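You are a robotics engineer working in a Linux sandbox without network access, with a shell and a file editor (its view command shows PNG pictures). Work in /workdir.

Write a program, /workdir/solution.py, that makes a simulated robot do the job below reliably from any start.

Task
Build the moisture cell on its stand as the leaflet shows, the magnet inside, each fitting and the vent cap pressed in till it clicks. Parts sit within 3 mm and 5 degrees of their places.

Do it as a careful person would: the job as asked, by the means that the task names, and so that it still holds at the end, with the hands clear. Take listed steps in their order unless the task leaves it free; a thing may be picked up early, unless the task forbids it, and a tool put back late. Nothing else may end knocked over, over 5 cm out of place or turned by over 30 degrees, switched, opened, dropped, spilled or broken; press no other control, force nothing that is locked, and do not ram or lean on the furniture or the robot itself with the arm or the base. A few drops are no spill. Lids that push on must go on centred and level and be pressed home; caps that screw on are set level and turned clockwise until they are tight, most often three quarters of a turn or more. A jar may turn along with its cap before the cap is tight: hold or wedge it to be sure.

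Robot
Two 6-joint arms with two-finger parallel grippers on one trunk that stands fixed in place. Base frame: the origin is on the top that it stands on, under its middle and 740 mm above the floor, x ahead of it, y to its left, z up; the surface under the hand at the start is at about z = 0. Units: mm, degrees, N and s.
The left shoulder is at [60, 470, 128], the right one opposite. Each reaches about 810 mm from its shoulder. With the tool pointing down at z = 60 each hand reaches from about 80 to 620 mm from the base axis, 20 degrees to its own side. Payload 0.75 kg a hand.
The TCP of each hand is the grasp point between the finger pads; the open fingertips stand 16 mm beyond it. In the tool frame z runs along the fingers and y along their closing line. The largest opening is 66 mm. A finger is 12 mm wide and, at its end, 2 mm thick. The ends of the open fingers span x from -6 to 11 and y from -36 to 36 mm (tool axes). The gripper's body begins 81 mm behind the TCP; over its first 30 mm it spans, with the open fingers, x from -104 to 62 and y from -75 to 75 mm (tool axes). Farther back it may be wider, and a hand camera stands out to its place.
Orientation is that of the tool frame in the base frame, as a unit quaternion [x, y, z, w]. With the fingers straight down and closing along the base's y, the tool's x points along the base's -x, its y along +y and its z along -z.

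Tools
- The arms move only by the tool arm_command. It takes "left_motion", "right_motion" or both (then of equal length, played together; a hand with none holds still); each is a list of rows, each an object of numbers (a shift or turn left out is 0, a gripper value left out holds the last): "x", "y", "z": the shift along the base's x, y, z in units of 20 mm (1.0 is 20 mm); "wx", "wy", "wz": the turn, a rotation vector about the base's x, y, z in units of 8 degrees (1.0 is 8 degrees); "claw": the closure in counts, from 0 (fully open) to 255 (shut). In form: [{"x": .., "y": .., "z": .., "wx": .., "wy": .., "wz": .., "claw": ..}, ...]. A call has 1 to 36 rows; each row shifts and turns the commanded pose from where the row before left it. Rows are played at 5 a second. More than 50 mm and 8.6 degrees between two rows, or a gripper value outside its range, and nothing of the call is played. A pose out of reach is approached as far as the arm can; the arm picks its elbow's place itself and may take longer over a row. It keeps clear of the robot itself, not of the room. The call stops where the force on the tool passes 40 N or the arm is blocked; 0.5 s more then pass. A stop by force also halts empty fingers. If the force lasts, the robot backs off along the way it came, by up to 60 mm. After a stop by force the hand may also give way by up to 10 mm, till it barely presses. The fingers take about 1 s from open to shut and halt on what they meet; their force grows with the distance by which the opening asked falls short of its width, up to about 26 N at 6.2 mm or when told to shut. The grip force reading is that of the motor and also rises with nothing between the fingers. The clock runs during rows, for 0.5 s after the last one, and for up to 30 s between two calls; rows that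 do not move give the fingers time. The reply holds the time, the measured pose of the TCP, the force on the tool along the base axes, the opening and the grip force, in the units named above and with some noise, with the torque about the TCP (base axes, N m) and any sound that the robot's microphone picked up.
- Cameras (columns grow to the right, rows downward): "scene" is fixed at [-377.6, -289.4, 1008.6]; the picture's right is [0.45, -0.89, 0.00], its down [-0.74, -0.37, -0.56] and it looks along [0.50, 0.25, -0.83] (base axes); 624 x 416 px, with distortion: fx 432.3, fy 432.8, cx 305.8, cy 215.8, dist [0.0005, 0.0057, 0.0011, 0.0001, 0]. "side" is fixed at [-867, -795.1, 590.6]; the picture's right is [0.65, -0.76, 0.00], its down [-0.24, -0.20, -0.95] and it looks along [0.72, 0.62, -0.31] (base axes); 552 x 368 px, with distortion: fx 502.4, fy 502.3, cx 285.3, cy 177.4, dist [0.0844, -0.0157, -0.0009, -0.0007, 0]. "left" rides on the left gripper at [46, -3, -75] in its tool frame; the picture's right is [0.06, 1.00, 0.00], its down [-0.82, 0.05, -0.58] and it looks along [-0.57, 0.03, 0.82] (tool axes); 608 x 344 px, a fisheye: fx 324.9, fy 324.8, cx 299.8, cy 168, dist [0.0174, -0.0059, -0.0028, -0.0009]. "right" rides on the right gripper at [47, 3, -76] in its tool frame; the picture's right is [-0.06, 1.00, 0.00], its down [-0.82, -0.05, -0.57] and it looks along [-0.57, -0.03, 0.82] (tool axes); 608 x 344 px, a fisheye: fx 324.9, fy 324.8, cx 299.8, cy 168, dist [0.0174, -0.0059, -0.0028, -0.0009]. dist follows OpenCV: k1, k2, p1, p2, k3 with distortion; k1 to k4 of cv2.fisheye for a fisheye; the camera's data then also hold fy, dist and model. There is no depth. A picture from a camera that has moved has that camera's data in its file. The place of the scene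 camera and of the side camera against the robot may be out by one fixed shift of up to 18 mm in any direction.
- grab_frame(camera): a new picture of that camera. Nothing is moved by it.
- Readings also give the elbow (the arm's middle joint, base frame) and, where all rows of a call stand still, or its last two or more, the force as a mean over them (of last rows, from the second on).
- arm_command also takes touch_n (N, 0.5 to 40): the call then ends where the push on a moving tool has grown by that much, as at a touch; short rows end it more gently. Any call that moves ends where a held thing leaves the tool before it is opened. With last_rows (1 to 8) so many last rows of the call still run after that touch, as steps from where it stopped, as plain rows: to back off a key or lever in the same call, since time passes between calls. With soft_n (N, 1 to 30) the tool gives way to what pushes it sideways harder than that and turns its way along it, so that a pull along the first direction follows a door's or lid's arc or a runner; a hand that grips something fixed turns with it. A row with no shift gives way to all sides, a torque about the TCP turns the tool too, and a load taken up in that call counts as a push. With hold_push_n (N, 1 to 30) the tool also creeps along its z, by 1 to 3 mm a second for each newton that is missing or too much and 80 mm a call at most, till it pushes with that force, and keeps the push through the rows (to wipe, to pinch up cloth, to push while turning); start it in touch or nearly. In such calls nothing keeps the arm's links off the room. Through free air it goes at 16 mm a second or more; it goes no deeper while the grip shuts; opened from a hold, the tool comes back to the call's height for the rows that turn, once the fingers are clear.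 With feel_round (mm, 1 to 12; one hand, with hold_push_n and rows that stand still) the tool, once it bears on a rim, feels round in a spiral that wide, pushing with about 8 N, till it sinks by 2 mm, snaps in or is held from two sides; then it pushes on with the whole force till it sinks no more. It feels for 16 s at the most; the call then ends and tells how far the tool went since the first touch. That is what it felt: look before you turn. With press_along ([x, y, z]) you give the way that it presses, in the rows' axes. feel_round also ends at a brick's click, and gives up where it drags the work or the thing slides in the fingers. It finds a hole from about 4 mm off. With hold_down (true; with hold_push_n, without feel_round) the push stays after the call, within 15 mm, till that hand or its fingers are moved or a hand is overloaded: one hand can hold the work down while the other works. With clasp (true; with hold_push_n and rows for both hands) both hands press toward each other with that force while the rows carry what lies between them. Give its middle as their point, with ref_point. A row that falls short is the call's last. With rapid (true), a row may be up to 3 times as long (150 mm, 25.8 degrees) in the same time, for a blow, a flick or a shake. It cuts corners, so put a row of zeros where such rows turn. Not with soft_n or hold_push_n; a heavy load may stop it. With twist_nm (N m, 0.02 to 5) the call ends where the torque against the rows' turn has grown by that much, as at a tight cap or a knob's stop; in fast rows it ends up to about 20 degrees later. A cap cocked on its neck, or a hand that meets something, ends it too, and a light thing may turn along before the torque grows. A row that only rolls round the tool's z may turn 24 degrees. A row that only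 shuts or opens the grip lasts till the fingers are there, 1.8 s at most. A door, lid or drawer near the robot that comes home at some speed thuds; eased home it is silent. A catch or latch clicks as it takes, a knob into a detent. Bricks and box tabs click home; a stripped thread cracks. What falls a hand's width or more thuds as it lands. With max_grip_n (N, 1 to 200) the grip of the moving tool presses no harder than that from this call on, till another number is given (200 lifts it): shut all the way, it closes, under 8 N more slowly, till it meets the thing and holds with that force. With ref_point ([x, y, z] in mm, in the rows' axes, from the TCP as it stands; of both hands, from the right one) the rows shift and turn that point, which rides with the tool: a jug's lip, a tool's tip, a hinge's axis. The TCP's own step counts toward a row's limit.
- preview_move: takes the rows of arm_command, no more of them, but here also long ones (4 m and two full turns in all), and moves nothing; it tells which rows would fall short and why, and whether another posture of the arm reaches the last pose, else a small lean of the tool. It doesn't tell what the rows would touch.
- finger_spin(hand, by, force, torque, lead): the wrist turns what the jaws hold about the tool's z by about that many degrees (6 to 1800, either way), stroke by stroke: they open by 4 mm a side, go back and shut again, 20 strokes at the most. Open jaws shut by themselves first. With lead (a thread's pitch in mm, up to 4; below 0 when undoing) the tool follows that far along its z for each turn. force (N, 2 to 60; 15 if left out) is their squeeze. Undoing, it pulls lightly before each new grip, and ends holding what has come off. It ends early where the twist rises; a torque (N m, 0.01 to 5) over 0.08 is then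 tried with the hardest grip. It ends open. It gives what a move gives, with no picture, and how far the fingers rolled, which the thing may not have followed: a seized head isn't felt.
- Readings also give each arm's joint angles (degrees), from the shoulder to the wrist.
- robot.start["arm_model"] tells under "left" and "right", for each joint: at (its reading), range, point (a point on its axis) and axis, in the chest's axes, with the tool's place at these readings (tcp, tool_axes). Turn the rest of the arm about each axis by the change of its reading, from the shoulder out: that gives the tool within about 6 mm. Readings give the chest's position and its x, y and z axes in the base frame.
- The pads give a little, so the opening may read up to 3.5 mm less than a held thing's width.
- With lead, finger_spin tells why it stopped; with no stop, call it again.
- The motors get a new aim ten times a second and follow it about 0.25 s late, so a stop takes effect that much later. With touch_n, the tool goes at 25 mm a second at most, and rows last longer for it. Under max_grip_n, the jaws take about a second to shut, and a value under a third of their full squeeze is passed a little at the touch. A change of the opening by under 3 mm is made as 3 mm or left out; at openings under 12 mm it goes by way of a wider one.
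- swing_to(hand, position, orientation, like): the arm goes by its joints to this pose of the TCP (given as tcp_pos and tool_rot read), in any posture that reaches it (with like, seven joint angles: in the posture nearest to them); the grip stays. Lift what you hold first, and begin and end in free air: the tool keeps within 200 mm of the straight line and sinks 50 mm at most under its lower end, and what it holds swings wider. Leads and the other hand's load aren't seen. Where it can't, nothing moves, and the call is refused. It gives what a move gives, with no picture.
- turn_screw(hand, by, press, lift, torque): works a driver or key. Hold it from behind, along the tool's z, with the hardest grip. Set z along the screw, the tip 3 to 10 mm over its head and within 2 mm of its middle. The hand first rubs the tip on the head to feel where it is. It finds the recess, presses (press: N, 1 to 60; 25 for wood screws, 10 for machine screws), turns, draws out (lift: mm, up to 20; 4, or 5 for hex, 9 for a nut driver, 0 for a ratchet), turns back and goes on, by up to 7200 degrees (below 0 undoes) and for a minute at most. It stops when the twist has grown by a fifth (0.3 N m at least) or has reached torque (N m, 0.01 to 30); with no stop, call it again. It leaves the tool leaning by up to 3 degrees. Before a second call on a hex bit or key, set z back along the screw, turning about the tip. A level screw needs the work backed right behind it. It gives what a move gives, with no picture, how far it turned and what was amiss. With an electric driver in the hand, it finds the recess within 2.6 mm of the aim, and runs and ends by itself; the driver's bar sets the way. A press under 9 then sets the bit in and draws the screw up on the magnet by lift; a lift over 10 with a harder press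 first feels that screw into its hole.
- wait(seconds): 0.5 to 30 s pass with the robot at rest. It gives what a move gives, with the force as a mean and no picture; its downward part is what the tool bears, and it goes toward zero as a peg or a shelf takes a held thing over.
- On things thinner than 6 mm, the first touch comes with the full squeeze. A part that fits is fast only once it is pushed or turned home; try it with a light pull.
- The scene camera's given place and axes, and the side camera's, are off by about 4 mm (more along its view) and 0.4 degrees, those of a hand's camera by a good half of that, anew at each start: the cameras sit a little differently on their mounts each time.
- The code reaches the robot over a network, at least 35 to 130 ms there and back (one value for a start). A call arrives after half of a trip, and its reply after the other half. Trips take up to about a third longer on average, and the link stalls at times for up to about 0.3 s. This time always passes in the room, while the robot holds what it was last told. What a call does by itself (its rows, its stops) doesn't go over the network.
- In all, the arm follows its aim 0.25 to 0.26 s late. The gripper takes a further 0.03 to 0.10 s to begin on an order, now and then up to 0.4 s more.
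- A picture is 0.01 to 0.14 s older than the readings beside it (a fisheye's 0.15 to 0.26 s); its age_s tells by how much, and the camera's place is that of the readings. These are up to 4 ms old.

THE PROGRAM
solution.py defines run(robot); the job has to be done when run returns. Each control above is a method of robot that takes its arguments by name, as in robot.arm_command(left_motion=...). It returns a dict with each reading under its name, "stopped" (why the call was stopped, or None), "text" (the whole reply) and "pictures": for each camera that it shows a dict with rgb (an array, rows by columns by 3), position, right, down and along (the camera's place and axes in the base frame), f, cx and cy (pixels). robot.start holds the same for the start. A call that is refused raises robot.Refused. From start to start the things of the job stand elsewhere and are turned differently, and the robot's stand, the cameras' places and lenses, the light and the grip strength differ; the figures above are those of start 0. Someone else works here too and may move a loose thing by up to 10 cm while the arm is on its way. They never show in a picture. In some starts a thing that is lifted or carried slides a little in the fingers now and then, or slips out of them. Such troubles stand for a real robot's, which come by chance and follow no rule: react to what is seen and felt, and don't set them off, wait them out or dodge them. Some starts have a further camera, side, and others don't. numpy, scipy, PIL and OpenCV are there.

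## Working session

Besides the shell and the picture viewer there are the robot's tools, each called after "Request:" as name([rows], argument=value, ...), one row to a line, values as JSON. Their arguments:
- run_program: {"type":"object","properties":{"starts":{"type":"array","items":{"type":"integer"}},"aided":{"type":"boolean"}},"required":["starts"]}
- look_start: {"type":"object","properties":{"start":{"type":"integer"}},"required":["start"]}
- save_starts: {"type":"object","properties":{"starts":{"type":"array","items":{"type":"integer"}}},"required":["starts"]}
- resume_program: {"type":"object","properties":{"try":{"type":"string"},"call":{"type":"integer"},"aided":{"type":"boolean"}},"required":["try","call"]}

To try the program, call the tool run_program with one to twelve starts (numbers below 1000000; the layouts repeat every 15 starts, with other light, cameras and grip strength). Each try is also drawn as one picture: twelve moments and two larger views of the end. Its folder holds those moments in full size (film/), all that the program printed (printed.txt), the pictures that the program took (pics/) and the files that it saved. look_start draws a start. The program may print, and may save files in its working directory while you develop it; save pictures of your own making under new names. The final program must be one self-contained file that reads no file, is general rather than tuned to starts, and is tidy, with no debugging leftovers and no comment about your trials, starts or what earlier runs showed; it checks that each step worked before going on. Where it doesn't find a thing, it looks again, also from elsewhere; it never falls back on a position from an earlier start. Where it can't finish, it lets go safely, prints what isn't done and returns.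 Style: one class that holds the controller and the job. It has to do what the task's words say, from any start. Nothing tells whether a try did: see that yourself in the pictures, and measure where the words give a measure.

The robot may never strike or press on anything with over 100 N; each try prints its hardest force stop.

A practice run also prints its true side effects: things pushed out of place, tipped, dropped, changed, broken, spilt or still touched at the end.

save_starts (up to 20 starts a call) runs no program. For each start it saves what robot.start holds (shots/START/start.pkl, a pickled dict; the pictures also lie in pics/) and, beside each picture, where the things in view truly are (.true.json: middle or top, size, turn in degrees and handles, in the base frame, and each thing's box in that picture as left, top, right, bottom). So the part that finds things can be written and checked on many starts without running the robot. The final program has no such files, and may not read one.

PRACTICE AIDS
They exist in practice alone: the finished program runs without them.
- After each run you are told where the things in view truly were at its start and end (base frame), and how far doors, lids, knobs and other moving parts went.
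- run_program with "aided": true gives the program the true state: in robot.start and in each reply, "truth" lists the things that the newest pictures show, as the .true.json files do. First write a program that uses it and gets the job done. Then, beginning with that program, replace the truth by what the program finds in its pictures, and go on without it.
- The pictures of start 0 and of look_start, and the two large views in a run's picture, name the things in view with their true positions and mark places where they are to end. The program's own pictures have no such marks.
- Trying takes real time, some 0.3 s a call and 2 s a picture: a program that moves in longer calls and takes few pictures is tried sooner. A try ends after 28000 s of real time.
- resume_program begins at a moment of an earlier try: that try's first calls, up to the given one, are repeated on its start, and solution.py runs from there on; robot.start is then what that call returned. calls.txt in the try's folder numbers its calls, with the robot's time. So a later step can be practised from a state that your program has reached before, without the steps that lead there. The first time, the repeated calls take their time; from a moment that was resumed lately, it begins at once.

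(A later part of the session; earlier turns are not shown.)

```bash
cd /workdir; cat src/g_handle.py src/h_place.py
```

```text
    # ------------------------------------------------------------ planning a move of a part

    def seat_of(self, name):
        """The pose at which a part belongs; for the magnet, the lowest at which the fingers can leave it."""
        if name in FITTINGS:
            return self.things['lid'] @ frame(PARTS[name].port)
        if name == 'vent cap':
            return self.seat_of('drying tube') @ frame(UP * PARTS['drying tube'].head)
        return shifted(self.things['stand'], UP * {'vessel': DECK, 'magnet': DECK + 51, 'lid': LID_SEAT}[name])

    def rating(self, arm, poses, opening, ignore, under):
        """How well an arm can take some tool poses in a row; minus infinity if it cannot."""
        path = [joints_for(arm, pose, 6) for pose in poses]
        if any(q is None for q in path) or np.ptp(path, axis=0).max() > 90:
            return -np.inf
        room = self.clearance(arm, path, opening, ignore=ignore + ['other arm'], under=under).min()
        strain = max(abs(q[3]) / 40 + abs(q[5]) / 90 + max(45 - q[2], 0) / 2.5 + max(30 - q[4], 0) / 5 for q in path)
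        return min(room, 6) * 3 + min(room, 25) * 0.5 - strain if room > 1 else -np.inf

    def taking(self, arm, name, grip):
        """The rating of a grip for taking a part, and the best tool pose; ways that have failed rate lower."""
        pose, options = self.things[name], []
        ground = self.ground_under(name, pose)[0]
        ignore = [name] + ['stand', 'vessel'] * ((name, ground) == ('lid', 'stand'))
        for yaw in yaws_of(name, stance_of(pose)):
            tool = pose @ upright((0, 0, 0), yaw) @ grip.tool
            failed = sum(length(twist_between(tool, failure)[3:]) < 16 for failure in self.failures)
            rating = self.rating(arm, poses_round(name, tool), grip.opening, ignore, [ground])
            options.append((rating - grip.cost - 10 * failed, tool))
        return max(options, key=lambda option: option[0])

    def placing(self, arm, name, tool, width):
        """The rating of a hold for setting a part in, and the best turn and height of the part against its seat."""
        seat, options = self.seat_of(name), []
        ignore = [name] + ['stand', 'vessel'] * (name == 'lid')
        under = ['lid', 'drying tube'][:1 + (name == 'vent cap')]
        for height in (0, 7, 14, 21) if name == 'magnet' else (0,):
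            for yaw in range(0, 360, {'lid': 360, 'magnet': 20}.get(name, 10)):
                offset = upright(UP * height, yaw)
                rating = self.rating(arm, poses_round(name, seat @ offset @ tool), width + 8, ignore, under)
                options.append((rating - 0.6 * height, offset))
        return max(options, key=lambda option: option[0])

    def plan(self, name):
        """Chooses the arm and the grip with which to take a part; None if there is none."""
        tilt = stance_of(self.things[name])
        options = [(*self.taking(arm, name, grip), arm, grip)
                   for arm in self.arms.values() for grip in grips_of(name, tilt)]
        least = -np.inf if name in self.in_rack else REGRIP
        best, plan = -np.inf, None
        for rating, tool, arm, grip in sorted(options, key=lambda option: -option[0]):
            if rating + (15 if name == 'magnet' else 30) > best:
                rating += max(self.placing(arm, name, grip.tool, grip.width)[0], least)
                if rating > best:
                    best, plan = rating, SimpleNamespace(rating=rating, arm=arm, grip=grip, tool=tool)
        return plan

    def within_reach(self, name, pose, ways):
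        """Whether a part at this pose would be easy to take in one of some ways."""
        home, self.things[name] = self.things[name], pose
        easy = any(self.taking(arm, name, grip)[0] > 5 for arm, grip in ways)
        self.things[name] = home
        return easy

    def free_place(self, arm):
        """A pose on the bench with room all round, from which the held part can be set in; else where it was taken.

        A part that was taken lying or turned over is laid on its side.
        """
        name, home = arm.load, self.things[arm.load]
        options, tilt = [], min(stance_of(home), 90)
        if tilt not in tilts_of(name) or name in self.in_rack:
            return home
        others = [obstacle for key, group in self.obstacles(arm).items() if key != 'bench' for obstacle in group]
        for place in grid_points(range(60, 340, 30), range(-390, 400, 30), (0,)):
            way = length(place[:2] - home[:2, 3])
            for yaw in range(0, 360, 45) if way < 280 else ():
                pose = resting(name, place, yaw, tilt)
                room = min(obstacle(apply(pose, hull_of(name))).min() for obstacle in others)
                if room > 15:
                    poses = poses_round(name, pose @ inverse(arm.grasp))
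                    rating = self.rating(arm, poses, arm.grip.width + 8, [name], ['bench'])
                    options.append((rating + min(room, 70) - way / 8, pose))
        poses = [pose for rating, pose in sorted(options, key=lambda option: -option[0]) if rating > -np.inf]
        ways = [(self.placing(taker, name, grip.tool, grip.width)[0], taker, grip)
                for taker in self.arms.values() for grip in grips_of(name, tilt) if grip.cost < 10]
        choices = (pose for least in (5, 0, REGRIP, -np.inf) for pose in poses
                   if self.within_reach(name, pose, [way[1:] for way in ways if way[0] >= least]))
        return next(choices, home)

    def slides(self, thing, distance):
        """The poses to which a thing can slide over the bench without running into another."""
        home, hull = self.things[thing], hull_of(thing)
        others = [obstacle for key, group in self.obstacles(self.arms['left']).items()
                  if key not in (thing, 'socket', 'bench', 'other arm') for obstacle in group]
        for angle in range(0, 360, 30):
            way = [shifted(home, about_z(angle)[:, 0] * distance * share) for share in (0, 0.3, 0.6, 1)]
            rooms = np.array([[obstacle(apply(pose, hull)).min() for obstacle in others] for pose in way])
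            if np.all(rooms > np.minimum(rooms[0] - 0.5, 8)):
                yield way[-1]

    def plan_slide(self, thing, name):
        """The arm, grip and goal with which to slide a thing so that a part can be taken; None if there are none."""
        def ratings():
            return np.array([self.rating(arm, poses_round(thing, self.things[thing] @ grip.tool)[:5], grip.opening,
                                         [thing], ['bench']) - grip.cost for arm, grip in ways])

        ways = [(arm, grip) for arm in self.arms.values() for grip in drags_of(thing)]
        home, before, options = self.things[thing], ratings(), [(-np.inf, None)]
        for goal in list(self.slides(thing, 50 if thing == 'lid' else 24)):
            self.put(thing, goal)
            both = np.minimum(before, ratings())
            plan = both.max() > -np.inf and self.plan(name)
            if plan:
                options.append((plan.rating + both.max(), (*ways[both.argmax()], goal)))
        self.put(thing, home)
        return max(options, key=lambda option: option[0])[1]

    # ------------------------------------------------------------ taking a part

    def look_again(self, view, name):
        """Where a close view shows a part that should stand at its known place; None if it is not there."""
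        thing = 'rack' if name == 'drying tube' and name in self.in_rack else name
        pose = self.sight_of(view, thing, self.things[thing], 14)
        if pose is None:
            return None
        self.put(thing, pose)
        return self.things[name]

    def holds(self, arm, grip):
        """Whether the fingers are as far apart as the thing is wide."""
        return abs(arm.opening + 1.3 - grip.width) < 2.5

    def reach_down(self, arm, tool):
        """Brings the open fingers down round a part; tells whether nothing was in their way."""
        over = shifted(tool, UP * HOVER)
        return (self.move(arm, over, 10) and self.settle(arm, over)
                and self.lower(arm, PADS, apply(tool, PADS), 2.5) < 2.5)

    def withdraw(self, arm, tool):
        """Takes the open fingers up and away from a place at which they have been."""
        self.move(arm, shifted(tool, UP * HOVER), 6, learn=False)
        self.move(arm, backed(tool, 55), 10, learn=False)

    def make_room(self, name):
        """Slides the lid, or the holder that a small part lies against, a little; tells whether it did."""
        thing = {'lid': 'lid', 'magnet': 'holder', 'vent cap': 'holder'}.get(name)
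        if thing not in self.things or thing in self.slid:
            return False
        beside = -1 < thing_obstacles(thing, self.things[thing])[0](self.things[name][None, :3, 3])[0] < 35
        way = (thing == name or beside) and self.plan_slide(thing, name)
        if not way:
            return False
        arm, grip, goal = way
        tool = self.things[thing] @ grip.tool
        say('make room', thing, arm.side, joints_for(arm, tool), self.things[thing][:3, 3], '->', goal[:3, 3])
        self.park(self.other(arm))
        self.open_to(arm, grip.opening)
        if not self.travel(arm, backed(tool, 55)):
            return False
        if self.reach_down(arm, tool):
            self.open_to(arm, 0)
            if self.holds(arm, grip):
                self.move(arm, goal @ inverse(self.things[thing]) @ self.where(arm), 4, learn=False)
                self.put(thing, goal)
                self.slid.append(thing)
                self.failures = []
            self.open_to(arm, grip.opening)
        self.withdraw(arm, self.things[thing] @ grip.tool)
        return thing in self.slid

    def take(self, name):
        """Picks a part up; gives the arm that holds it, or None."""
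        plan = self.plan(name)
        if ((plan is None or len(self.failures) > 1) and self.make_room(name)) or plan is None:
            say('no plan or room made', name)
            return None
        arm, grip = plan.arm, plan.grip
        say('plan', name, arm.side, plan.rating, joints_for(arm, plan.tool), 'lean', 180 - tilt_of(plan.tool), grip.width)
        in_part = inverse(self.things[name]) @ plan.tool
        self.park(self.other(arm))
        self.open_to(arm, grip.opening)
        if not self.travel(arm, backed(plan.tool, 55)):
            self.failures.append(plan.tool)
            return None
        pose = self.look_again(self.look(arm), name)
        if pose is None:
            return None
        tool = pose @ in_part
        if self.reach_down(arm, tool):
            before = self.where(arm)
            self.open_to(arm, 0)
            say('  grip miss', twist_between(tool, before), 'moved', twist_between(before, self.where(arm)), 'op', arm.opening)
            if self.holds(arm, grip):
                self.things[name] = tool @ inverse(grip.tool)
                arm.load, arm.grip, arm.grasp = name, grip, inverse(before) @ self.things[name]
                arm.grasp[1, 3] = inverse(grip.tool)[1, 3]
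                self.move(arm, shifted(before, UP * rise_of(name)), 6)
                return arm
            self.open_to(arm, grip.opening)
        say('  TAKE FAILED')
        self.failures.append(tool)
        self.withdraw(arm, tool)
        return None

    # ------------------------------------------------------------ putting a part in its seat

    def filled(self):
        return [name for name in FITTINGS if name in self.done]

    def look_at_cell(self, view):
        """Refines the lid's place on the vessel, and with it the fittings', from a close view."""
        seen = fit([view], cell_shape(self.filled()), self.things['lid'], (2, 2, 0.7, 0.2, 0.2, 1.5), (6, 4, 2, 2))
        say('  cell', view.n, twist_between(self.things['lid'], seen.pose), seen.match, seen.sight)
        if seen.match > 0.5 and seen.sight > 0.2:
            self.things['lid'] = seen.pose
            for name in self.filled():
                self.things[name] = self.seat_of(name)

    def look_at_load(self, arm, view):
        """Measures how the held part sits in the fingers; tells whether it has slid in them."""
        name, tool = arm.load, self.where(arm)
        pose, shape = tool @ arm.grasp, shape_at_stand(name)
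        spread = (2, 2, 2, 1, 1, 1) if name in LARGE else (0.5, 0.5, 1, 0.5, 0.5, 0)
        held, slid = (fit([view], shape, guess, spread, (6, 3, 2), 6)
                      for guess in (pose, align(view, shape, slid_poses(name, pose, tool), 3, 1)))
        has_slid = slid.match > max(held.match + 0.2, 0.5) and length(slid.pose[:3, 3] - pose[:3, 3]) > 3
        say('  load', view.n, twist_between(pose, held.pose), held.match, '|', twist_between(pose, slid.pose), slid.match, 'SLID' * bool(has_slid))
        if has_slid or (name in LARGE and held.match > 0.5):
            arm.grasp = inverse(tool) @ (slid if has_slid else held).pose
        return has_slid

    def enter(self, arm, seat, entry, aside):
        """One try to lower the held part through a narrow place; seat gives the seated pose as it is known now."""
        tip, start, through, end = entry
        for _ in range(3):
            self.move(arm, shifted(seat() @ inverse(arm.grasp), UP * (start + 7)), 5)
            if arm.opening < EMPTY:
                return False
            view = self.look(arm)
            if 'lid' in self.done:
                self.look_at_cell(view)
            if arm.load == 'magnet' or not self.look_at_load(arm, view):
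                break
        spot, clicks = apply(arm.grasp, tip), self.clicks
        goal = apply(seat(), tip + UP * end) + about_z(bearing(self.where(arm)[:3, 1])) @ point(*aside, 0)
        self.steer(arm, spot, goal, 0.6)
        height = end + self.lower(arm, spot, goal, 1.5 if start <= PLUG and arm.load != 'magnet' else 2.5)
        if height >= through and self.clicks == clicks: say('  BLOCKED', height, 'start', start, 'aside', aside)
        if height > start + 2 and arm.opening > EMPTY:      # it touched too early, so it hangs lower than thought
            arm.grasp = inverse(self.where(arm)) @ shifted(self.where(arm) @ arm.grasp, UP * (start - height))
        return (height < through or self.clicks > clicks) and arm.opening > EMPTY

    def set_down(self, arm, seat, entries):
        """Carries the held part to a seat, lowers it in and lets go of it; tells whether that worked."""
        above = shifted(seat() @ inverse(arm.grasp), UP * (rise_of(arm.load) + 6))
        if arm.opening < EMPTY or not self.travel(arm, above):
            return False
        for entry in entries:
            if not any(arm.opening > EMPTY and self.enter(arm, seat, entry, aside) for aside in ASIDES):
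                self.move(arm, above, 6, learn=False)
                return False
        self.let_go(arm, seat())
        return True

    def let_go(self, arm, pose):
        """Opens the fingers a little and draws them back from the part, which stays at the pose."""
        self.open_to(arm, arm.grip.width + 8)
        self.things[arm.load], arm.load = pose, None
        any(self.move(arm, backed(self.where(arm), distance), 8, learn=False) for distance in (55, 40, 25))

    def place(self, arm):
        """Sets the held part into its seat, or else down at a safe place; tells whether it should be in its seat."""
        name, home = arm.load, self.things[arm.load]
        rating, offset = self.placing(arm, name, inverse(arm.grasp), arm.grip.width)
        say('  placing', rating, offset[2, 3])
        if rating > REGRIP and self.set_down(arm, lambda: self.seat_of(name) @ offset, entries_of(name)):
            self.in_rack.discard(name)
            return True
        if arm.opening > EMPTY:
            self.failures.append(home @ inverse(arm.grasp))
            seated = self.ground_under(name, home)[0] in ('rack', 'stand') and not stance_of(home)
            aside = self.free_place(arm)
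            say('  PUT BACK', arm.opening, aside[:3, 3])
            if (aside is not home and self.set_down(arm, lambda: aside, PLAIN)
                    or self.set_down(arm, lambda: home, entries_of(name) if seated else PLAIN)):
                return False
        return self.leave(arm)

    def leave(self, arm):
        """Notes where a part that has slipped out will be, or sets one that can go nowhere straight down.

        Tells whether that is over its seat.
        """
        name, held = arm.load, self.where(arm) @ arm.grasp
        at_home, at_seat = (length(held[:2, 3] - pose[:2, 3]) < 6 for pose in (self.things[name], self.seat_of(name)))
        below = shifted(levelled(held), UP * (self.ground_under(name, held)[1] - held[2, 3]))
        say('  LOST', held[:3, 3], arm.opening, at_home, at_seat)
        if arm.opening > EMPTY:
            self.lower(arm, arm.grasp[:3, 3], below[:3, 3], 3)
        if not at_home:
            self.in_rack.discard(name)
        self.let_go(arm, self.seat_of(name) if at_seat else self.things[name] if at_home else below)
        return at_seat

    def press(self, name):
        """Presses on a part's top with the fingertips till it clicks; tells whether the part was felt there."""
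        top = apply(self.things[name], UP * PARTS[name].body[0][2])
        options = []
        for arm in self.arms.values():
            for lean in (0, 12, 24, 36, 48):
                spot = point(PAD_X + 5 * (lean > 0), 0, 15.3)
                for heading in range(0, 360, 15):
                    tool = nudged(tool_at(top, heading, lean), np.r_[-spot, 0, 0, 0])
                    rating = self.rating(arm, [shifted(tool, UP * 18), tool], 0, [name], ['drying tube'])
                    options.append((rating - lean / 6 - length(self.where(arm)[:3, 3] - top) / 40, arm, tool, spot))
        rating, arm, tool, spot = max(options, key=lambda option: option[0])
        clicks = self.clicks
        self.park(self.other(arm))
        self.open_to(arm, 14 if name == 'drying tube' else 0)
        say('press', arm.side, rating, joints_for(arm, tool), 180 - tilt_of(tool))
        if rating == -np.inf or not self.travel(arm, shifted(tool, UP * 18)):
            return False
        self.look_at_cell(self.look(arm))
        self.move(arm, shifted(tool, UP * 6), 4)
        self.steer(arm, spot, top, 1.0)
        felt = self.lower(arm, spot, top - UP * 5, 2) > 0.6
        if felt:
            self.push(arm, spot, (12, 19, 26, 32, 38) if self.clicks == clicks else (5,))
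        self.move(arm, shifted(tool, UP * 18), 6, learn=False)
        return felt

    # ------------------------------------------------------------ checking

    def sits(self, arm, name):
        """Whether the vessel or the lid is seen to sit in its place; notes where it is seen."""
        seat, shape, views = self.seat_of(name), shape_at_stand(name), []
        middle = middle_of(name, seat)
        for far in (False, True, True):
            view = self.look_down(middle, range(200, 400, 30), 'stand', *views[-1:]) if far else self.look(arm)
            if view is not None:
                views.append(view)
                spread = (4, 4, 2, 1, 1, 2 * (name == 'lid'))
                seen = fit([view], shape, align(view, shape, [seat], 12), spread, contrast=6, prior=seat)
                off = middle_of(name, seen.pose) - middle
                say('  sits', name, off, tilt_of(seen.pose), seen.match)
                if seen.match > 0.4 and seen.sight > 0.3:
                    if length(off) < 3 and tilt_of(seen.pose) < 4:
                        return True
                    self.things[name] = shifted(seat, off * [1, 1, 0])
        return False

    def magnet_inside(self):
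        """Whether the magnet is seen on the vessel's floor, or at least nowhere on the bench."""
        floor, views = shifted(self.things['stand'], UP * (DECK + 8)), []
        for _ in range(3):
            view = self.look_down(floor[:3, 3], range(210, 400, 30), 'stand', *views[-1:])
            if view is not None:
                views.append(view)
                guess = align(view, magnet_shape, [floor @ upright((0, 0, 0), yaw) for yaw in range(0, 180, 10)], 22)
                seen = fit([view], magnet_shape, guess, (3, 3, 0, 0, 0, 8), (4, 3, 2), 6)
                say('  magnet inside', view.n, twist_between(floor, seen.pose), seen.match, seen.sight)
                if seen.match > 0.55:
                    return True
        return not self.find('magnet')

    # ------------------------------------------------------------ the job

    def fit_part(self, name):
        """Does one step of the leaflet; tells whether it worked."""
        self.tag = name
        self.failures, misses = [], 0
        for _ in range(8):
            if not self.locate(name):
                return False
            clicks, arm = self.clicks, self.take(name)
            misses = 0 if arm else misses + 1
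            if misses == 2:
                self.in_rack.discard(name)
            if arm is None or not self.place(arm):
                continue
            if name == 'magnet':
                if self.magnet_inside():
                    del self.things[name]
                    return True
            elif name in LARGE:
                if self.sits(arm, name):
                    return True
            elif all(self.clicks > clicks or self.press(name) for _ in range(3)) or self.clicks > clicks:
                return self.clicks > clicks
        return False

    def assemble(self):
        """Does the leaflet's steps in their order, as far as they work."""
        self.tag = 'cal'
        if self.survey():
            checkpoint(self, 'survey')
            for name in PARTS:
                if not self.fit_part(name):
                    break
                self.done.append(name)
                checkpoint(self, name)

    def build(self):
        """Builds the cell, leaves the hands empty and clear of it, and prints what is not done."""
        try:
            self.assemble()
        except Exception as error:
            say('EXCEPTION', __import__('traceback').format_exc())
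            print('Stopped by an error:', repr(error))
        for arm in self.arms.values():
            if arm.load is not None:
                self.leave(arm)
            self.park(arm)
        missing = [name for name in PARTS if name not in self.done]
        print('Not fitted: ' + ', '.join(missing) if missing else 'The cell is built.')
```

```bash
cd /workdir; cat src/b_vision.py off.py
```

```text
# ---------------------------------------------------------------- cameras

GREY, COLOUR, EITHER = 0, 1, 2      # EITHER is grey, whichever side of the edge is the bright one


def make_view(picture):
    """A picture with its camera's data and the layers in which edges are sought."""
    u, _, vt = np.linalg.svd(np.array([picture[k] for k in ('right', 'down', 'along')], float).T)
    rgb = np.asarray(picture['rgb'], np.float32)
    layers = [cv2.GaussianBlur(a, (0, 0), 0.6) for a in (rgb.mean(2), np.ptp(rgb, axis=2))]
    return SimpleNamespace(
        pose=frame(picture['position'], u @ vt), rgb=rgb, layers=np.array(layers + layers[:1]),
        focal=np.array([picture['f'], picture.get('fy', picture['f'])], float),
        middle=np.array([picture['cx'], picture['cy']], float),
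        dist=np.array(picture.get('dist', np.zeros(5)), float),
        fisheye=picture.get('model') == 'fisheye', free=np.ones(rgb.shape[:2], np.uint8))


def project(view, points):
    """Pixels of points given in the base frame."""
    q = (np.asarray(points, float) - view.pose[:3, 3]) @ view.pose[:3, :3]
    k = view.dist
    if view.fisheye:
        r = np.hypot(q[..., 0], q[..., 1]) + 1e-9
        t = np.minimum(np.arctan2(r, q[..., 2]), 1.45)
        t2 = t * t
        flat = q[..., :2] * (t * (1 + t2 * (k[0] + t2 * (k[1] + t2 * (k[2] + t2 * k[3])))) / r)[..., None]
    else:
        flat = np.clip(q[..., :2] / np.maximum(q[..., 2:], 1.0), -1.2, 1.2)
        r2 = (flat ** 2).sum(-1, keepdims=True)
        flat = flat * (1 + r2 * (k[0] + r2 * k[1]))
    return flat * view.focal + view.middle


def ray(view, pixel):
    """Unit direction, in the base frame, in which a pixel looks."""
    flat = (np.asarray(pixel, float) - view.middle) / view.focal
    bent = np.linalg.norm(flat, axis=-1, keepdims=True) + 1e-9
    t, k = bent, view.dist
    for _ in range(6):
        t2 = t * t
        t = bent / (1 + t2 * (k[0] + t2 * (k[1] + view.fisheye * t2 * (k[2] + t2 * k[3]))))
    t = t if view.fisheye else np.arctan(t)
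    return np.concatenate([flat / bent * np.sin(t), np.cos(t)], -1) @ view.pose[:3, :3].T


def at_height(view, pixel, z):
    """The point at height z that a pixel shows."""
    way = ray(view, pixel)
    return view.pose[:3, 3] + way * (z - view.pose[2, 3]) / np.minimum(way[..., 2:], -1e-3)


def crossing(eyes, places):
    """The point nearest to the lines of sight from some eyes through some places."""
    across = [np.eye(3) - np.outer(way, way) for way in unit(np.subtract(places, eyes))]
    stay = 1e-4 * np.eye(3)
    return np.linalg.solve(sum(across) + stay, sum(a @ eye for a, eye in zip(across, eyes)) + stay @ places[-1])


def pick(image, pixels):
    """Values of an image at the nearest pixels."""
    at = np.rint(pixels).astype(int)
    return image[np.clip(at[..., 1], 0, image.shape[0] - 1), np.clip(at[..., 0], 0, image.shape[1] - 1)]


def shown(view, pixels):
    """Which pixels lie in the picture and are not behind the fingers."""
    size = np.array(view.free.shape[::-1])
    return np.all((pixels > 2) & (pixels < size - 3), -1) & (pick(view.free, pixels) > 0)


def hide(view, points, margin=4):
    """Marks as hidden what lies behind the convex body with these corners."""
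    hull = cv2.convexHull(np.rint(project(view, points)).astype(np.int32))
    cv2.fillConvexPoly(view.free, hull, 0)
    if margin:
        cv2.polylines(view.free, [hull], True, 0, 2 * margin)


# ---------------------------------------------------------------- outlines
# An outline is an array with one row a point: its place, the way from the bright
# side to the dark side, the way along the edge, and the layer that shows the edge.

def outline(places, normals, tangents, layer=GREY):
    places, normals, tangents = np.broadcast_arrays(places, normals, tangents)
    return np.c_[places, normals, tangents, np.full(len(places), layer)]


def edge(start, end, normal, count, layer=GREY):
    start, end = np.array(start, float), np.array(end, float)
    places = start + (end - start) * np.linspace(0.08, 0.92, count)[:, None]
    return outline(places, np.array(normal, float), unit(end - start), layer)


def rim(middle, radius, eye, part, count, sign=1, share=0.85, layer=GREY):
    """The 'near' or the 'far' arc of a level circle, or 'all' of it; sign 1 is bright inside."""
    away = eye[:2] - middle[:2]
    half = np.arccos(min(1.0, radius / (length(away) + 1e-9)))
    offset, span = {'near': (0, half * share), 'far': (np.pi, (np.pi - half) * share),
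                    'all': (0, np.pi * (1 - 1 / count))}[part]
    angles = np.arctan2(away[1], away[0]) + offset + np.linspace(-span, span, count)
    radial = np.c_[np.cos(angles), np.sin(angles), np.zeros(count)]
    return outline(np.array(middle) + radius * radial, sign * radial, np.cross(UP, radial), layer)


def flanks(foot, radius, height, eye, count, sign=1, layer=GREY):
    """The two straight edges of an upright cylinder."""
    away = eye[:2] - foot[:2]
    half = np.degrees(np.arccos(min(1.0, radius / (length(away) + 1e-9))))
    radials = [about_z(bearing(away) + s * half)[:, 0] for s in (-1, 1)]
    return np.vstack([edge(foot + radius * r, foot + radius * r + UP * height, sign * r, count, layer)
                      for r in radials])


def box_outline(low, high, rounding, eye, count):
    """The outer edges of a bright box with rounded edges."""
    bounds = np.array([low, high], float) + [[rounding], [-rounding]]
    parts = []
    for along in range(3):
        i, j = (k for k in range(3) if k != along)
        for si, sj in ((0, 0), (0, 1), (1, 0), (1, 1)):
            faces = [(eye[k] - bounds[s, k]) * (2 * s - 1) > 0 for k, s in ((i, si), (j, sj))]
            if faces[0] != faces[1]:
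                ends = bounds.copy()
                ends[:, i], ends[:, j] = bounds[si, i], bounds[sj, j]
                normal = unit(np.cross(ends[1] - ends[0], ends[0] - eye))
                normal *= np.sign(normal @ (ends[0] - bounds.mean(0)))
                parts.append(edge(*(ends + rounding * normal), normal, count))
    return np.vstack(parts)


def drawn(view, shape, pose):
    """A shape's outline in a view: its rows, their pixels and their normals in the picture."""
    rows = shape(apply(inverse(pose), view.pose[:3, 3]))
    pixels, across, along = project(view, apply(pose, [
        rows[:, :3], rows[:, :3] + 0.1 * rows[:, 3:6], rows[:, :3] + 0.1 * rows[:, 6:9]]))
    normals = unit((along - pixels)[:, ::-1] * [-1, 1])
    normals *= np.where(((across - pixels) * normals).sum(1) < 0, -1, 1)[:, None]
    return rows, pixels, normals


def trace(view, shape, pose, reach, contrast):
    """Finds the edges within reach pixels of a shape's outline."""
    rows, pixels, normals = drawn(view, shape, pose)
    steps = np.arange(-reach - 0.5, reach + 0.51, 0.25)
    probes = pixels[:, None] + steps[:, None] * normals[:, None]
    layer = np.broadcast_to(rows[:, 9:], probes.shape[:2])
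    values = map_coordinates(view.layers, [layer, probes[..., 1], probes[..., 0]], order=1, mode='nearest')
    fall = values[:, :-4] - values[:, 4:]
    fall = np.where(rows[:, 9:] == EITHER, abs(fall), fall)
    best, peak = fall.argmax(1), fall.max(1)
    weights = np.clip(fall - 0.6 * peak[:, None], 0, None) * (abs(np.arange(fall.shape[1]) - best[:, None]) <= 6)
    offsets = (weights * steps[2:-2]).sum(1) / (weights.sum(1) + 1e-9)
    offsets -= 0.2 * (rows[:, 9] == GREY)       # bright areas bleed a little into dark ones
    visible = shown(view, pixels)
    good = visible & (peak > contrast) & (best > 0) & (best < fall.shape[1] - 1)
    return SimpleNamespace(view=view, points=rows[good, :3], normals=normals[good], visible=visible.sum(),
                           pixels=(pixels + offsets[:, None] * normals)[good], total=len(rows))


def fit(views, shape, guess, spread, reaches=(6, 4, 2, 2), contrast=10, prior=None):
    """Fits a shape's pose to the edges in some views.

    spread holds the expected error of the prior pose, as shifts and turns in its own axes.
    The result tells the pose, how much of the outline is in sight and how much of that matches.
    """
    prior = guess if prior is None else prior
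    spread = np.maximum(np.array(spread, float), 1e-3)
    twist = twist_between(prior, guess)

    def misses(twist):
        pose = nudged(prior, twist)
        return np.concatenate([((project(t.view, apply(pose, t.points)) - t.pixels) * t.normals).sum(1)
                               for t in traces])

    for reach in reaches:
        traces = [trace(v, shape, nudged(prior, twist), reach, contrast) for v in views]
        twist = improved(misses, twist, spread, (reach / 2, reach / 4, reach / 5))
    pose, visible = nudged(prior, twist), sum(t.visible for t in traces)
    slack = 0.6 + 0.4 * np.concatenate([
        t.view.focal[0] / np.linalg.norm(apply(pose, t.points) - t.view.pose[:3, 3], axis=1) for t in traces])
    return SimpleNamespace(pose=pose, sight=visible / sum(t.total for t in traces),
                           match=(abs(misses(twist)) < slack).sum() / max(visible, 8))


def slopes_of(layer, blur, floor):
    """Directions in which a layer darkens, of length near 1 wherever it clearly does."""
    down, right = np.gradient(cv2.GaussianBlur(layer, (0, 0), blur))
    return -np.dstack([right, down]) / (np.hypot(right, down) + floor)[..., None]


def align(view, shape, guesses, reach, step=2):
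    """Slides the outline of each guess over the picture; gives the best guess, moved to its best place."""
    slopes = np.array([slopes_of(layer, step, 4) * view.free[..., None] for layer in view.layers])
    slopes[:, [0, -1]] = slopes[:, :, [0, -1]] = 0
    steps = np.arange(-reach, reach + 1, step)
    moves = np.dstack(np.meshgrid(steps, steps)).reshape(-1, 2)
    best = (-np.inf,)
    for guess in guesses:
        rows, pixels, normals = drawn(view, shape, guess)
        at = np.rint(pixels).astype(int) + moves[:, None]
        found = slopes[rows[:, 9].astype(int), np.clip(at[..., 1], 0, slopes.shape[1] - 1),
                       np.clip(at[..., 0], 0, slopes.shape[2] - 1)]
        agreement = (found * normals).sum(2)
        scores = np.where(rows[:, 9] == EITHER, abs(agreement), agreement).mean(1)
        if scores.max() > best[0]:
            best = (scores.max(), guess, apply(guess, rows[:, :3].mean(0)), moves[scores.argmax()])
    _, guess, middle, move = best
    eye = view.pose[:3, 3]
    swing = turn(np.degrees(np.cross(unit(middle - eye), ray(view, project(view, middle) + move))))
    return frame(eye + swing @ (guess[:3, 3] - eye), swing @ guess[:3, :3])


BENCH = (-90.0, 520.0, -560.0, 600.0)


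def spotted(views, rows, yaws, count, scale=2.0, floor=8.0):
    """The upright poses on the bench at which a level outline best matches the edges in some views."""
    xs, ys = np.arange(*BENCH[:2], scale), np.arange(*BENCH[2:], scale)
    plane = np.dstack([*np.meshgrid(xs, ys), np.full((len(ys), len(xs)), rows[0, 2])])
    slopes, sights = 0, 0
    for view in views:
        pixels = project(view, plane).astype(np.float32)
        visible = shown(view, pixels)[..., None]
        flat = cv2.remap(view.layers[GREY], pixels, None, cv2.INTER_LINEAR)
        slopes = slopes + visible * slopes_of(flat, 0.9, floor)
        sights = sights + visible
    slopes = (slopes / np.maximum(sights, min(len(views), 3))).astype(np.float32)
    half = int(np.hypot(rows[:, 0], rows[:, 1]).max() / scale) + 3
    scores = []
    for yaw in yaws:
        kernel = np.zeros((2 * half + 1, 2 * half + 1, 2), np.float32)
        at = np.rint(rows[:, :3] @ about_z(yaw).T / scale).astype(int) + half
        np.add.at(kernel, (at[:, 1], at[:, 0]), (rows[:, 3:6] @ about_z(yaw).T)[:, :2] / len(rows))
        kernel = cv2.GaussianBlur(kernel, (0, 0), 0.7)
        scores.append(sum(cv2.filter2D(slopes[..., k], -1, kernel[..., k], borderType=0) for k in (0, 1)))
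    best, scores, poses = np.argmax(scores, 0), np.max(scores, 0), []
    for _ in range(count):
        row, column = np.unravel_index(scores.argmax(), scores.shape)
        if scores[row, column] > 0.15:
            poses.append(upright(plane[row, column] * [1, 1, 0], yaws[best[row, column]]))
        cv2.circle(scores, (int(column), int(row)), half // 2, 0, -1)
    return poses


def circles(views, z, radii, count):
    """Places on the bench over which level circles show at height z; a negative radius is dark inside."""
    rows = np.vstack([rim(UP * z, abs(radius), UP, 'all', 120, np.sign(radius)) for radius in radii])
    return [pose[:3, 3] for pose in spotted(views, rows, [0], count)]
from core import *
from scipy.optimize import least_squares
import pickle,glob,json
from PIL import Image,ImageDraw
np.set_printoptions(precision=1,suppress=True,linewidth=200,floatmode='fixed',sign=' ')
def rundir(r): return sorted(glob.glob(f'/workdir/runs/{r}*'))[0]
def load(r):
    V=[];f=open(rundir(r)+'/views.pkl','rb')
    while True:
        try: d=pickle.load(f)
        except EOFError: break
        v=SimpleNamespace(**d);v.rgb=v.rgb.astype(np.float32);v.n=len(V);relayer(v);V.append(v)
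    return V
def relayer(v):
    v.layers=make_view(dict(right=(1,0,0),down=(0,1,0),along=(0,0,1),position=(0,0,0),f=1,cx=0,cy=0,rgb=v.rgb)).layers
def state(r): return pickle.load(open(rundir(r)+'/state.pkl','rb'))
def tile(v,marks=(),s=1.0,at=None,size=None,mask=False,text=''):
    im=v.rgb.copy()
    if mask: im[v.free==0]*=(1,.6,.6)
    im=cv2.resize(im.clip(0,255).astype(np.uint8),None,fx=s,fy=s,interpolation=cv2.INTER_CUBIC)
    for shape,pose in marks:
        for q in (drawn(v,shape,pose)[1] if callable(shape) else project(v,apply(pose,shape))): cv2.circle(im,tuple(np.rint((q+.5)*s-.5).astype(int).tolist()),1 if s>=2 else 0,(255,0,255),-1)
    if at is not None: im=cv2.getRectSubPix(im,(int(size*s),)*2,tuple(map(float,project(v,at)*s)))
    if v.fisheye: im=im[::-1,::-1]
    im=Image.fromarray(np.ascontiguousarray(im));ImageDraw.Draw(im).text((2,2),f'{v.n} {v.tag} {text}',fill=(255,128,0));return im
def mont(T,c=3,out='/workdir/v/m.png'):
    w=max(i.width for i in T);h=max(i.height for i in T);c=min(c,len(T))
    M=Image.new('RGB',(w*c,h*((len(T)+c-1)//c)))
    for k,i in enumerate(T): M.paste(i,(k%c*w,k//c*h))
    M.save(out)
def truth(s):
    seen={}
    for f in sorted(glob.glob(f'/workdir/shots/{s%15}/pics/*.true.json')):
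        for t in json.load(open(f))['things']: seen[t['name']]=t
    return seen

def shapefit(groups,make,p0,sp,reaches=(6,4,3,2,2),contrast=10):
    """groups: list of (views,pose,spread); make(p)->shape. Fits p and the poses."""
    p0=np.array(p0,float);n=len(p0);x=np.r_[p0,np.zeros(6*len(groups))]
    S=np.r_[sp,np.ravel([np.maximum(g[2],1e-3) for g in groups])];x0=x.copy()
    for reach in reaches:
        obs=[]
        for k,(vs,P,_) in enumerate(groups):
            pose=nudged(P,x[n+6*k:n+6*k+6])
            for v in vs:
                rows,pix,nor=drawn(v,make(x[:n]),pose);t=trace(v,make(x[:n]),pose,reach,contrast)
                idx=[np.argmin(np.linalg.norm(rows[:,:3]-q,axis=1)) for q in t.points]
                obs.append((k,v,np.array(idx,int),t))
        def res(x,per=False):
            o=[]
            for k,v,idx,t in obs:
                pose=nudged(groups[k][1],x[n+6*k:n+6*k+6]);rows=make(x[:n])(apply(inverse(pose),v.pose[:3,3]))
                o.append(((project(v,apply(pose,rows[idx,:3]))-t.pixels)*t.normals).sum(1)/.5)
            return o if per else np.concatenate(o+[(x-x0)/S])
        x=least_squares(res,x,loss='cauchy',f_scale=reach/2,max_nfev=8).x
    r=res(x,True)
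    print('match',[f'{v.n}:{(abs(a)<1.6).sum()}/{t.visible}' for a,(k,v,i,t) in zip(r,obs)])
    return x[:n],[nudged(g[1],x[n+6*k:n+6*k+6]) for k,g in enumerate(groups)]
if __name__=='__main__':
    import sys,argparse
    p=argparse.ArgumentParser();p.add_argument('run');p.add_argument('idx',nargs='*',type=int);p.add_argument('-c',type=int,default=3);p.add_argument('-s',type=float,default=.85);p.add_argument('-t');p.add_argument('-m',action='store_true')
    a=p.parse_args();V=load(a.run)
    V=[V[i] for i in a.idx] if a.idx else [v for v in V if not a.t or any(t in v.tag for t in a.t.split(','))]
    mont([tile(v,s=a.s,mask=a.m) for v in V],a.c)
```

```bash
cd /workdir; cat src/d_control.py; sed -n 1,200p src/e_route.py
```

```text
class CellBuilder:
    """Controls the two arms and does the job."""

    def __init__(self, robot):
        self.robot = robot
        self.arms = {side: make_arm(side, robot.start) for side in ('left', 'right')}
        self.things = {}
        self.hints = {}
        self.views = []
        self.done = []
        self.in_rack = set(FITTINGS)
        self.failures = []
        self.slid = []
        self.reply = None
        self.clicks = 0
        self.note(robot.start)
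        for arm in self.arms.values():
            arm.aim = arm.read.copy()

    # ------------------------------------------------------------ readings

    def note(self, reply):
        """Takes over the readings of a reply."""
        self.reply = reply
        self.clicks += any(word in str(reply.get('heard')) for word in ('snap', 'click'))
        for side, arm in self.arms.items():
            arm.read = frame(reply[side + '_tcp_pos'], Rotation.from_quat(reply[side + '_tool_rot']).as_matrix())
            angles = np.array(reply[side + '_joint angles'], float)[JOINTS] * arm.signs
            exact = backward(arm, arm.read, 1 if angles[4] > 0 else -1)
            arm.joints = exact if exact is not None and abs(exact - angles).max() < 2 else angles
            arm.opening, arm.lift = reply[side + '_opening'], reply[side + '_ft_force'][2]

    def where(self, arm):
        """The true pose of an arm's tool."""
        return corrected(arm, arm.joints, arm.read)

    def other(self, arm):
        return self.arms['left' if arm.side == 'right' else 'right']

    def look(self, arm):
        """A new view from an arm's camera."""
        view = make_view(self.robot.grab_frame(camera=arm.side)['pictures'][arm.side])
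        view.arm, view.joints, view.reported = arm, arm.joints, arm.read @ CAMERA_IN_TOOL[arm.side]
        view.pose = nudged(corrected(arm, view.joints, view.reported), arm.mount)
        for side in (-1, 1):
            hide(view, apply(self.where(arm), finger_body(arm.opening, side)), 8)
        return view

    # ------------------------------------------------------------ motion

    def play(self, arm, aims, rest=1, claw=None):
        """Leads the commanded pose through the aims; tells whether all rows were played."""
        rows, last = [], arm.aim
        for aim in aims:
            shift, spin = aim[:3, 3] - last[:3, 3], turn_of(aim[:3, :3] @ last[:3, :3].T)
            count = int(max(length(shift) / 48, length(spin) / 8.4)) + 1
            values = np.r_[shift / 20, spin / 8] / count
            rows += [dict(zip(('x', 'y', 'z', 'wx', 'wy', 'wz'), map(float, values))) for _ in range(count)]
            last = aim
        rows += [{'x': 0.0} for _ in range(rest)]
        if claw is not None:
            rows[0]['claw'] = claw
        arm.aim = last
        for first in range(0, len(rows), 36):
            try:
                self.note(self.robot.arm_command(**{arm.side + '_motion': rows[first:first + 36]}))
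                stopped = self.reply['stopped'] or 'out of reach' in self.reply['text']
            except self.robot.Refused:
                stopped = True
            if stopped:
                self.rebase(arm)
                return False
        return True

    def rebase(self, arm):
        """Takes the commanded pose to be the one that holds the arm where it is."""
        arm.lag = np.zeros(6)
        arm.aim = forward(arm, arm.joints + lead(arm, arm.joints))

    def follow(self, arm, path, learn=True, rest=1):
        """Moves through joint readings, each commanded ahead by the joint's sag and friction.

        Where the robot will not go on, the arm comes back by the same way.
        """
        start, aims, last = arm.aim, [], arm.joints
        for q in path:
            going = abs(q - last) > 0.1
            arm.way, last = np.where(going, np.sign(q - last), arm.way), np.where(going, q, last)
            aims.append(forward(arm, q + lead(arm, q)))
        done = self.play(arm, aims, rest)
        if done and learn:
            arm.lag = np.clip(arm.lag + 0.7 * np.clip(path[-1] - arm.joints, -2, 2), -2.5, 2.5)
        if not done and 'out of reach' in self.reply['text']:
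            reached = np.argmin([length(twist_between(aim, arm.read)) for aim in aims])
            self.play(arm, aims[:reached][::-1] + [start])
        return done

    def line(self, arm, start, end, step):
        """Joint readings along a straight way of the tool; None if it leaves the arm's reach."""
        twist = twist_between(start, end)
        count = int(1.57 * max(length(twist[:3]) / step, length(twist[3:]) / min(step / 3, 7))) + 2
        path = [joints_for(arm, nudged(start, share * twist), 1.0) for share in eased(count)]
        if any(q is None for q in path) or abs(np.diff(path, axis=0)).max() > 60:
            return None
        return path

    def move(self, arm, pose, step, learn=True):
        """Moves the tool along a straight line, by at most step mm a row."""
        path = self.line(arm, self.where(arm), pose, step)
        return path is not None and self.follow(arm, path, learn)

    def settle(self, arm, pose):
        """Brings the tool, in free air, closer to a pose that it is near to; tells whether nothing stopped it."""
        goal = joints_for(arm, pose, 0.5)
        for _ in range(4):
            miss = twist_between(pose, self.where(arm))
            if goal is None or (length(miss[:3]) < 1.5 and length(miss[3:]) < 1.0):
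                break
            if not self.follow(arm, [goal]):
                return False
        return True

    def creep(self, arm, spot, target, drop=0.0):
        """One small step: down by drop, and by the wrist, which sticks least, to bring a spot over a target."""
        slopes = levers(arm, arm.joints, spot)[:2]
        miss = (target - apply(self.where(arm), spot))[:2]
        ease = np.array([0.005, 0, 0, 1, 1, 0])
        step = ease * (slopes.T @ np.linalg.solve((slopes * ease) @ slopes.T + 0.1 * np.eye(2), miss))
        step = np.clip(0.7 * step, -1.5, 1.5) * (length(miss) > 0.3)
        step[5] = -step[3] * np.cos(np.radians(arm.joints[4]))
        step += backward(arm, shifted(arm.read, -UP * drop)) - arm.joints
        before = lead(arm, arm.joints)
        arm.way = np.where(abs(step) > 0.06, np.sign(step), arm.way)
        return self.play(arm, [forward(arm, backward(arm, arm.aim) + step + lead(arm, arm.joints) - before)])

    def steer(self, arm, spot, target, within=0.5):
        """Brings a spot that rides with the tool over a target."""
        for _ in range(6):
            if length((target - apply(self.where(arm), spot))[:2]) < within:
                break
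            self.creep(arm, spot, target)

    def lower(self, arm, spot, goal, step=1.5):
        """Lowers a spot in small steered steps till it is at the goal, rests or clicks; gives its height over it."""
        heights, lifts = [apply(self.where(arm), spot)[2] - goal[2]], []
        patience, clicks = int(np.ceil(6 / step)), self.clicks
        while heights[-1] > 0.6 and (len(heights) <= patience + 1 or heights[-1 - patience] - heights[-1] > 1.2):
            played = self.creep(arm, spot, goal, min(step, heights[-1] + 1))
            heights.append(apply(self.where(arm), spot)[2] - goal[2])
            lifts.append(arm.lift)
            say('       low', 10 * (apply(self.where(arm), spot) - goal), np.array(self.reply[arm.side + '_ft_force']))
            if not played or self.clicks > clicks or lifts[-1] > lifts[0] + 10:
                break
        return heights[-1]

    def push(self, arm, spot, forces):
        """Presses straight down at a spot with rising force till something clicks, then eases off."""
        base, clicks, last = backward(arm, arm.aim), self.clicks, 0
        give = -np.degrees(levers(arm, arm.joints, spot)[2]) / 1000 / STIFFNESS
        for force in forces:
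            played = self.play(arm, [forward(arm, base + give * f) for f in np.linspace(last, force, 4)[1:]], rest=2)
            say('       push', force, apply(self.where(arm), spot), np.array(self.reply[arm.side + '_ft_force']))
            if not played:
                return
            last = force
            if self.clicks > clicks:
                break
        self.play(arm, [forward(arm, base + give * f) for f in np.linspace(last, 0, 4)[1:]])

    def open_to(self, arm, opening):
        """Sets the fingers' opening; 0 grips with the full force."""
        if opening == 0 or abs(opening - arm.opening) > 2:
            self.play(arm, [], rest=4, claw=int(round(255 * (1 - min(opening, 66) / 66))))

    # ------------------------------------------------------------ keeping clear

    def obstacles(self, arm):
        """What an arm has to keep clear of, by name; what has not been seen yet is allowed for broadly."""
        found = {name: thing_obstacles(name, pose) for name, pose in self.things.items() if name != arm.load}
        found['bench'] = [lambda points: points[:, 2]]
        found['robot'] = fixed_obstacles(self.arms.values())
        found['other arm'] = arm_obstacles(self.other(arm))
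        found.setdefault('rack', [block(frame(), (-100, -430, 0), (400, 430, 200))])
        found.setdefault('leaflet', [block(frame(), (350, -100, 0), (700, 650, 270))])
        return found

    def clearance(self, arm, path, opening=None, load=None, ignore=(), under=()):
        """For each set of joint readings, how far the hand and its load stay from all obstacles.

        The fingers may come close to the tops of the things named in under.
        """
        opening = arm.opening if opening is None else opening
        hand = np.vstack([HAND_BODY, finger_body(opening, -1), finger_body(opening, 1)]
                         + ([] if load is None else [load]))
        points, own = [], []
        for q in path:
            elbow, wrist, tool = links(arm, q + arm.offsets)
            placed = apply(tool, hand)
            points.append(np.vstack([placed, np.linspace(elbow, wrist, 6) - UP * 45]) + arm.shift)
            own.append(min(bar(arm.shoulder, elbow, 50)(placed).min(), guard_gap(arm, q, opening)))
        flat = np.vstack(points)
        nearest = np.min([obstacle(flat + UP * 12 * (name in under))
                          for name, group in self.obstacles(arm).items() if name not in ignore
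                          for obstacle in group], 0)
        return np.minimum(nearest.reshape(len(path), -1).min(1), own)

    def swing(self, arm, start, end, step):
        """Joint readings from one posture evenly to another."""
        span = sum(length(a[:3, 3] - b[:3, 3]) for a, b in (
            (forward(arm, start), forward(arm, (start + end) / 2)),
            (forward(arm, (start + end) / 2), forward(arm, end))))
        count = int(1.57 * max(span / step, abs(end - start).max() / 7)) + 2
        return [start + (end - start) * share for share in eased(count)]

    def routes(self, arm, goal, step):
        """Ways to a posture, the low and short ones first."""
        start, end = self.where(arm), true_pose(arm, goal)
        yield self.swing(arm, arm.joints, goal, step)
        for height in range(100, 420, 30):
            if height > min(start[2, 3], end[2, 3]) + 10:
                tops = [shifted(p, UP * max(height - p[2, 3], 0)) for p in (start, end)]
                rise, fall = self.line(arm, start, tops[0], step), self.line(arm, tops[1], end, step)
                if rise and fall:
                    yield rise + self.swing(arm, rise[-1], fall[0], step) + fall
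        dice = np.random.default_rng(0)
        for size in np.linspace(0.2, 1, 150):
            out, back = (dice.uniform((-90 * size, -90 * size, 0), (90 * size, 90 * size, 170)) for _ in range(2))
            rise = self.line(arm, start, shifted(start, out), step) or [arm.joints]
            fall = self.line(arm, shifted(end, back), end, step) or [goal]
            via = (rise[-1] + fall[0]) / 2 + dice.uniform(0, size) * dice.normal(size=6) * (25, 20, 20, 25, 20, 40)
            via = np.clip(via, np.maximum(arm.low + 5, (-170, -90, 30, -170, 15, -170)), arm.high - 5)
            yield rise + self.swing(arm, rise[-1], via, step) + self.swing(arm, via, fall[0], step) + fall

    def travel(self, arm, pose):
        """Takes the hand to a pose by a way that keeps clear of everything; tells whether it got there.

        Where no way is wide, it takes a narrow one slowly.
        """
        goal = joints_for(arm, pose)
        if goal is None:
            return False
        load = None if arm.load is None else apply(arm.grasp, hull_of(arm.load))
        ends = self.clearance(arm, [arm.joints, goal], load=load)
        for margin, widening, step in ((15, 0.15, 40 if load is None else 25), (7, 0.03, 15)):
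            for path in self.routes(arm, goal, step):
                places = np.array([forward(arm, q)[:3, 3] for q in [arm.joints] + path])
                gone = np.cumsum(np.linalg.norm(np.diff(places, axis=0), axis=1))
                needed = np.minimum(ends[0] + widening * gone, ends[1] + widening * (gone[-1] - gone))
                if np.all(self.clearance(arm, path, load=load) > np.minimum(needed, margin) - 2):
                    if not self.follow(arm, path, rest=2):
                        return False
                    if max(abs(arm.lag).max(), abs(goal - arm.joints).max()) > 2.4:
                        self.rebase(arm)
                    return length(self.where(arm)[:3, 3] - pose[:3, 3]) < 12 or self.move(arm, pose, 10)
        return False

    def park(self, arm):
        """Takes a hand out of the other's way."""
        pose = tool_at(arm.shoulder + (190, 0, 200), 0, 0)
        return length(self.where(arm)[:3, 3] - pose[:3, 3]) < 20 or self.travel(arm, pose)

    def viewpoint(self, arm, target, distance, heading, lean, off_axis=28.0):
        """The tool pose whose camera sees the target this far away and this far off the fingers' line."""
        pose = tool_at(target, heading, lean)
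        in_tool = CAMERA_IN_TOOL[arm.side][:3, 3] + distance * about_y(-off_axis)[:, 2]
        return shifted(pose, -pose[:3, :3] @ in_tool)

    def go_and_look(self, arm, poses, margin=20.0):
        """Looks from the first of the poses that is free; None if none is."""
        for pose in poses:
            q = joints_for(arm, pose, 6)
            if q is not None and self.clearance(arm, [q])[0] > margin and self.travel(arm, pose):
                return self.look(arm)
        return None

    # ------------------------------------------------------------ calibration

    def sight_stand(self, view, guess, reach):
        """The stand's pose as this view shows it, or None."""
        eye = view.pose[:3, 3]
        guesses = [frame(eye + (guess[:3, 3] - eye) * scale, turn(unit(guess[:3, 3] - eye) * roll) @ guess[:3, :3])
                   for scale in (0.96, 1, 1.04) for roll in (-4, -2, 0, 2, 4)]
        found = fit([view], stand_shape, align(view, stand_shape, guesses, reach),
                    (40, 40, 40, 12, 12, 12), (8, 5, 3, 2, 2))
        return found.pose if found.match > 0.55 and found.sight > 0.6 else None

    def find_stand(self, arm):
        """Looks over the bench till it sees the stand and notes its rough pose; tells whether it did."""
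        for y in (0, 120, -120, 240, -240):
            target = point(150, y, 60)
            heading = bearing(target - arm.shoulder)
            view = self.go_and_look(arm, (self.viewpoint(arm, target, d, heading, 10) for d in (380, 430)))
            for middle in circles([view], 74, (-38, 31), 4) if view else ():
                guess = align(view, stand_shape, [upright(middle, yaw) for yaw in range(0, 360, 6)], 12)
                pose = self.sight_stand(view, guess, 8)
                if pose is not None:
                    ring = at_height(view, project(view, apply(pose, UP * DECK)), DECK)
                    self.things['stand'] = upright(ring * [1, 1, 0], bearing(pose[:3, 0]))
                    return True
        self.park(arm)
        return False

    def calibrate(self, arm):
        """Looks at the stand from several postures, to learn the errors of the arm and of its camera."""
        target = apply(self.things['stand'], (15, 0, 60))
        views = []
        for swing, lean, off_axis in ((0, 0, 32), (-35, -12, 36), (-65, 5, 28), (-35, 25, 20), (0, 35, 18),
                                      (35, 25, 20), (65, 5, 28), (35, -12, 36), (0, 15, 20)):
            heading = bearing(target - arm.shoulder)
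            view = self.go_and_look(arm, (
                self.viewpoint(arm, target, d, heading + share * swing, lean + more, off_axis)
                for share in (1, 0.7, 0.4) for more in (0, 10, 20) for d in range(240, 440, 20)))
            if view is not None:
                views.append(view)
                self.learn_from(arm, view, 50 if len(arm.sightings) < 3 else 16)
        if len(arm.sightings) < 4:
            return False
        self.learn_fingers(arm, views)
        self.views += views
        self.dev_cal(arm, views)
        return True

    def learn_from(self, arm, view, reach):
        """Adds a view of the stand to an arm's sightings."""
        seen = self.sight_stand(view, self.things['stand'], reach)
        if seen is not None:
            arm.sightings.append((view.joints, view.reported, inverse(view.pose) @ nudged(seen, STAND_MIDDLE)))
            self.fit_errors()

    def learn_fingers(self, arm, views):
        """Finds the fingertips in the mean of an arm's pictures, in which all else is blurred."""
        mean = SimpleNamespace(**vars(views[0]))
        mean.layers, mean.free = np.mean([v.layers for v in views], 0), np.ones_like(mean.free)
        mean.pose = nudged(CAMERA_IN_TOOL[arm.side], arm.mount)
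        shape = finger_shape(arm.opening)
        guess = align(mean, shape, [frame(mean.pose[:3, 2] * d) for d in (-4, -2, 0, 2, 4)], 14, 1)
        found = fit([mean], shape, frame(guess[:3, 3]), (5, 5, 5, 0, 0, 0), (4, 3, 2, 2), 1.5, frame())
        self.dev_fing = (found.pose[:3, 3], found.match)
        if found.match > 0.55 and length(found.pose[:3, 3]) < 6:
            arm.fingertips = apply(inverse(mean.pose) @ found.pose, UP * 16)
            self.fit_errors()

    def fit_errors(self):
        """Fits the stand's place and both arms' joint offsets, base shifts and camera mounts to all sightings."""
        arms = list(self.arms.values())
        spread = np.r_[1e3, 1e3, 1e3, np.tile(np.r_[1.5, 1, 1, 3, 3, 3, 3, 3, 3, 2.5, 2.5, 4.5, 0.3, 0.3, 0.3], 2)]

        def misses(x):
            self.things['stand'] = upright((x[0], x[1], 0), x[2])
            middle, found = nudged(self.things['stand'], STAND_MIDDLE), []
            for arm, errors in zip(arms, x[3:].reshape(2, 15)):
                arm.offsets, arm.shift, arm.mount = errors[:6], errors[6:9], errors[9:]
                found += [twist_between(middle, nudged(corrected(arm, q, reported), arm.mount) @ relative)
                          / np.repeat((0.4, 0.2), 3) for q, reported, relative in arm.sightings]
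            for arm in arms:
                if arm.fingertips is not None:
                    camera = nudged(CAMERA_IN_TOOL[arm.side], arm.mount)
                    found.append((apply(camera, arm.fingertips) - UP * 16) / (0.3, 0.2, 0.5))
            return np.concatenate(found)

        stand = self.things['stand']
        start = np.r_[stand[:2, 3], bearing(stand[:3, 0]),
                      np.ravel([np.r_[arm.offsets, arm.shift, arm.mount] for arm in arms])]
        self.dev_res = misses(improved(misses, start, spread, (50, 10, 4, 2.5, 2.5)))
```

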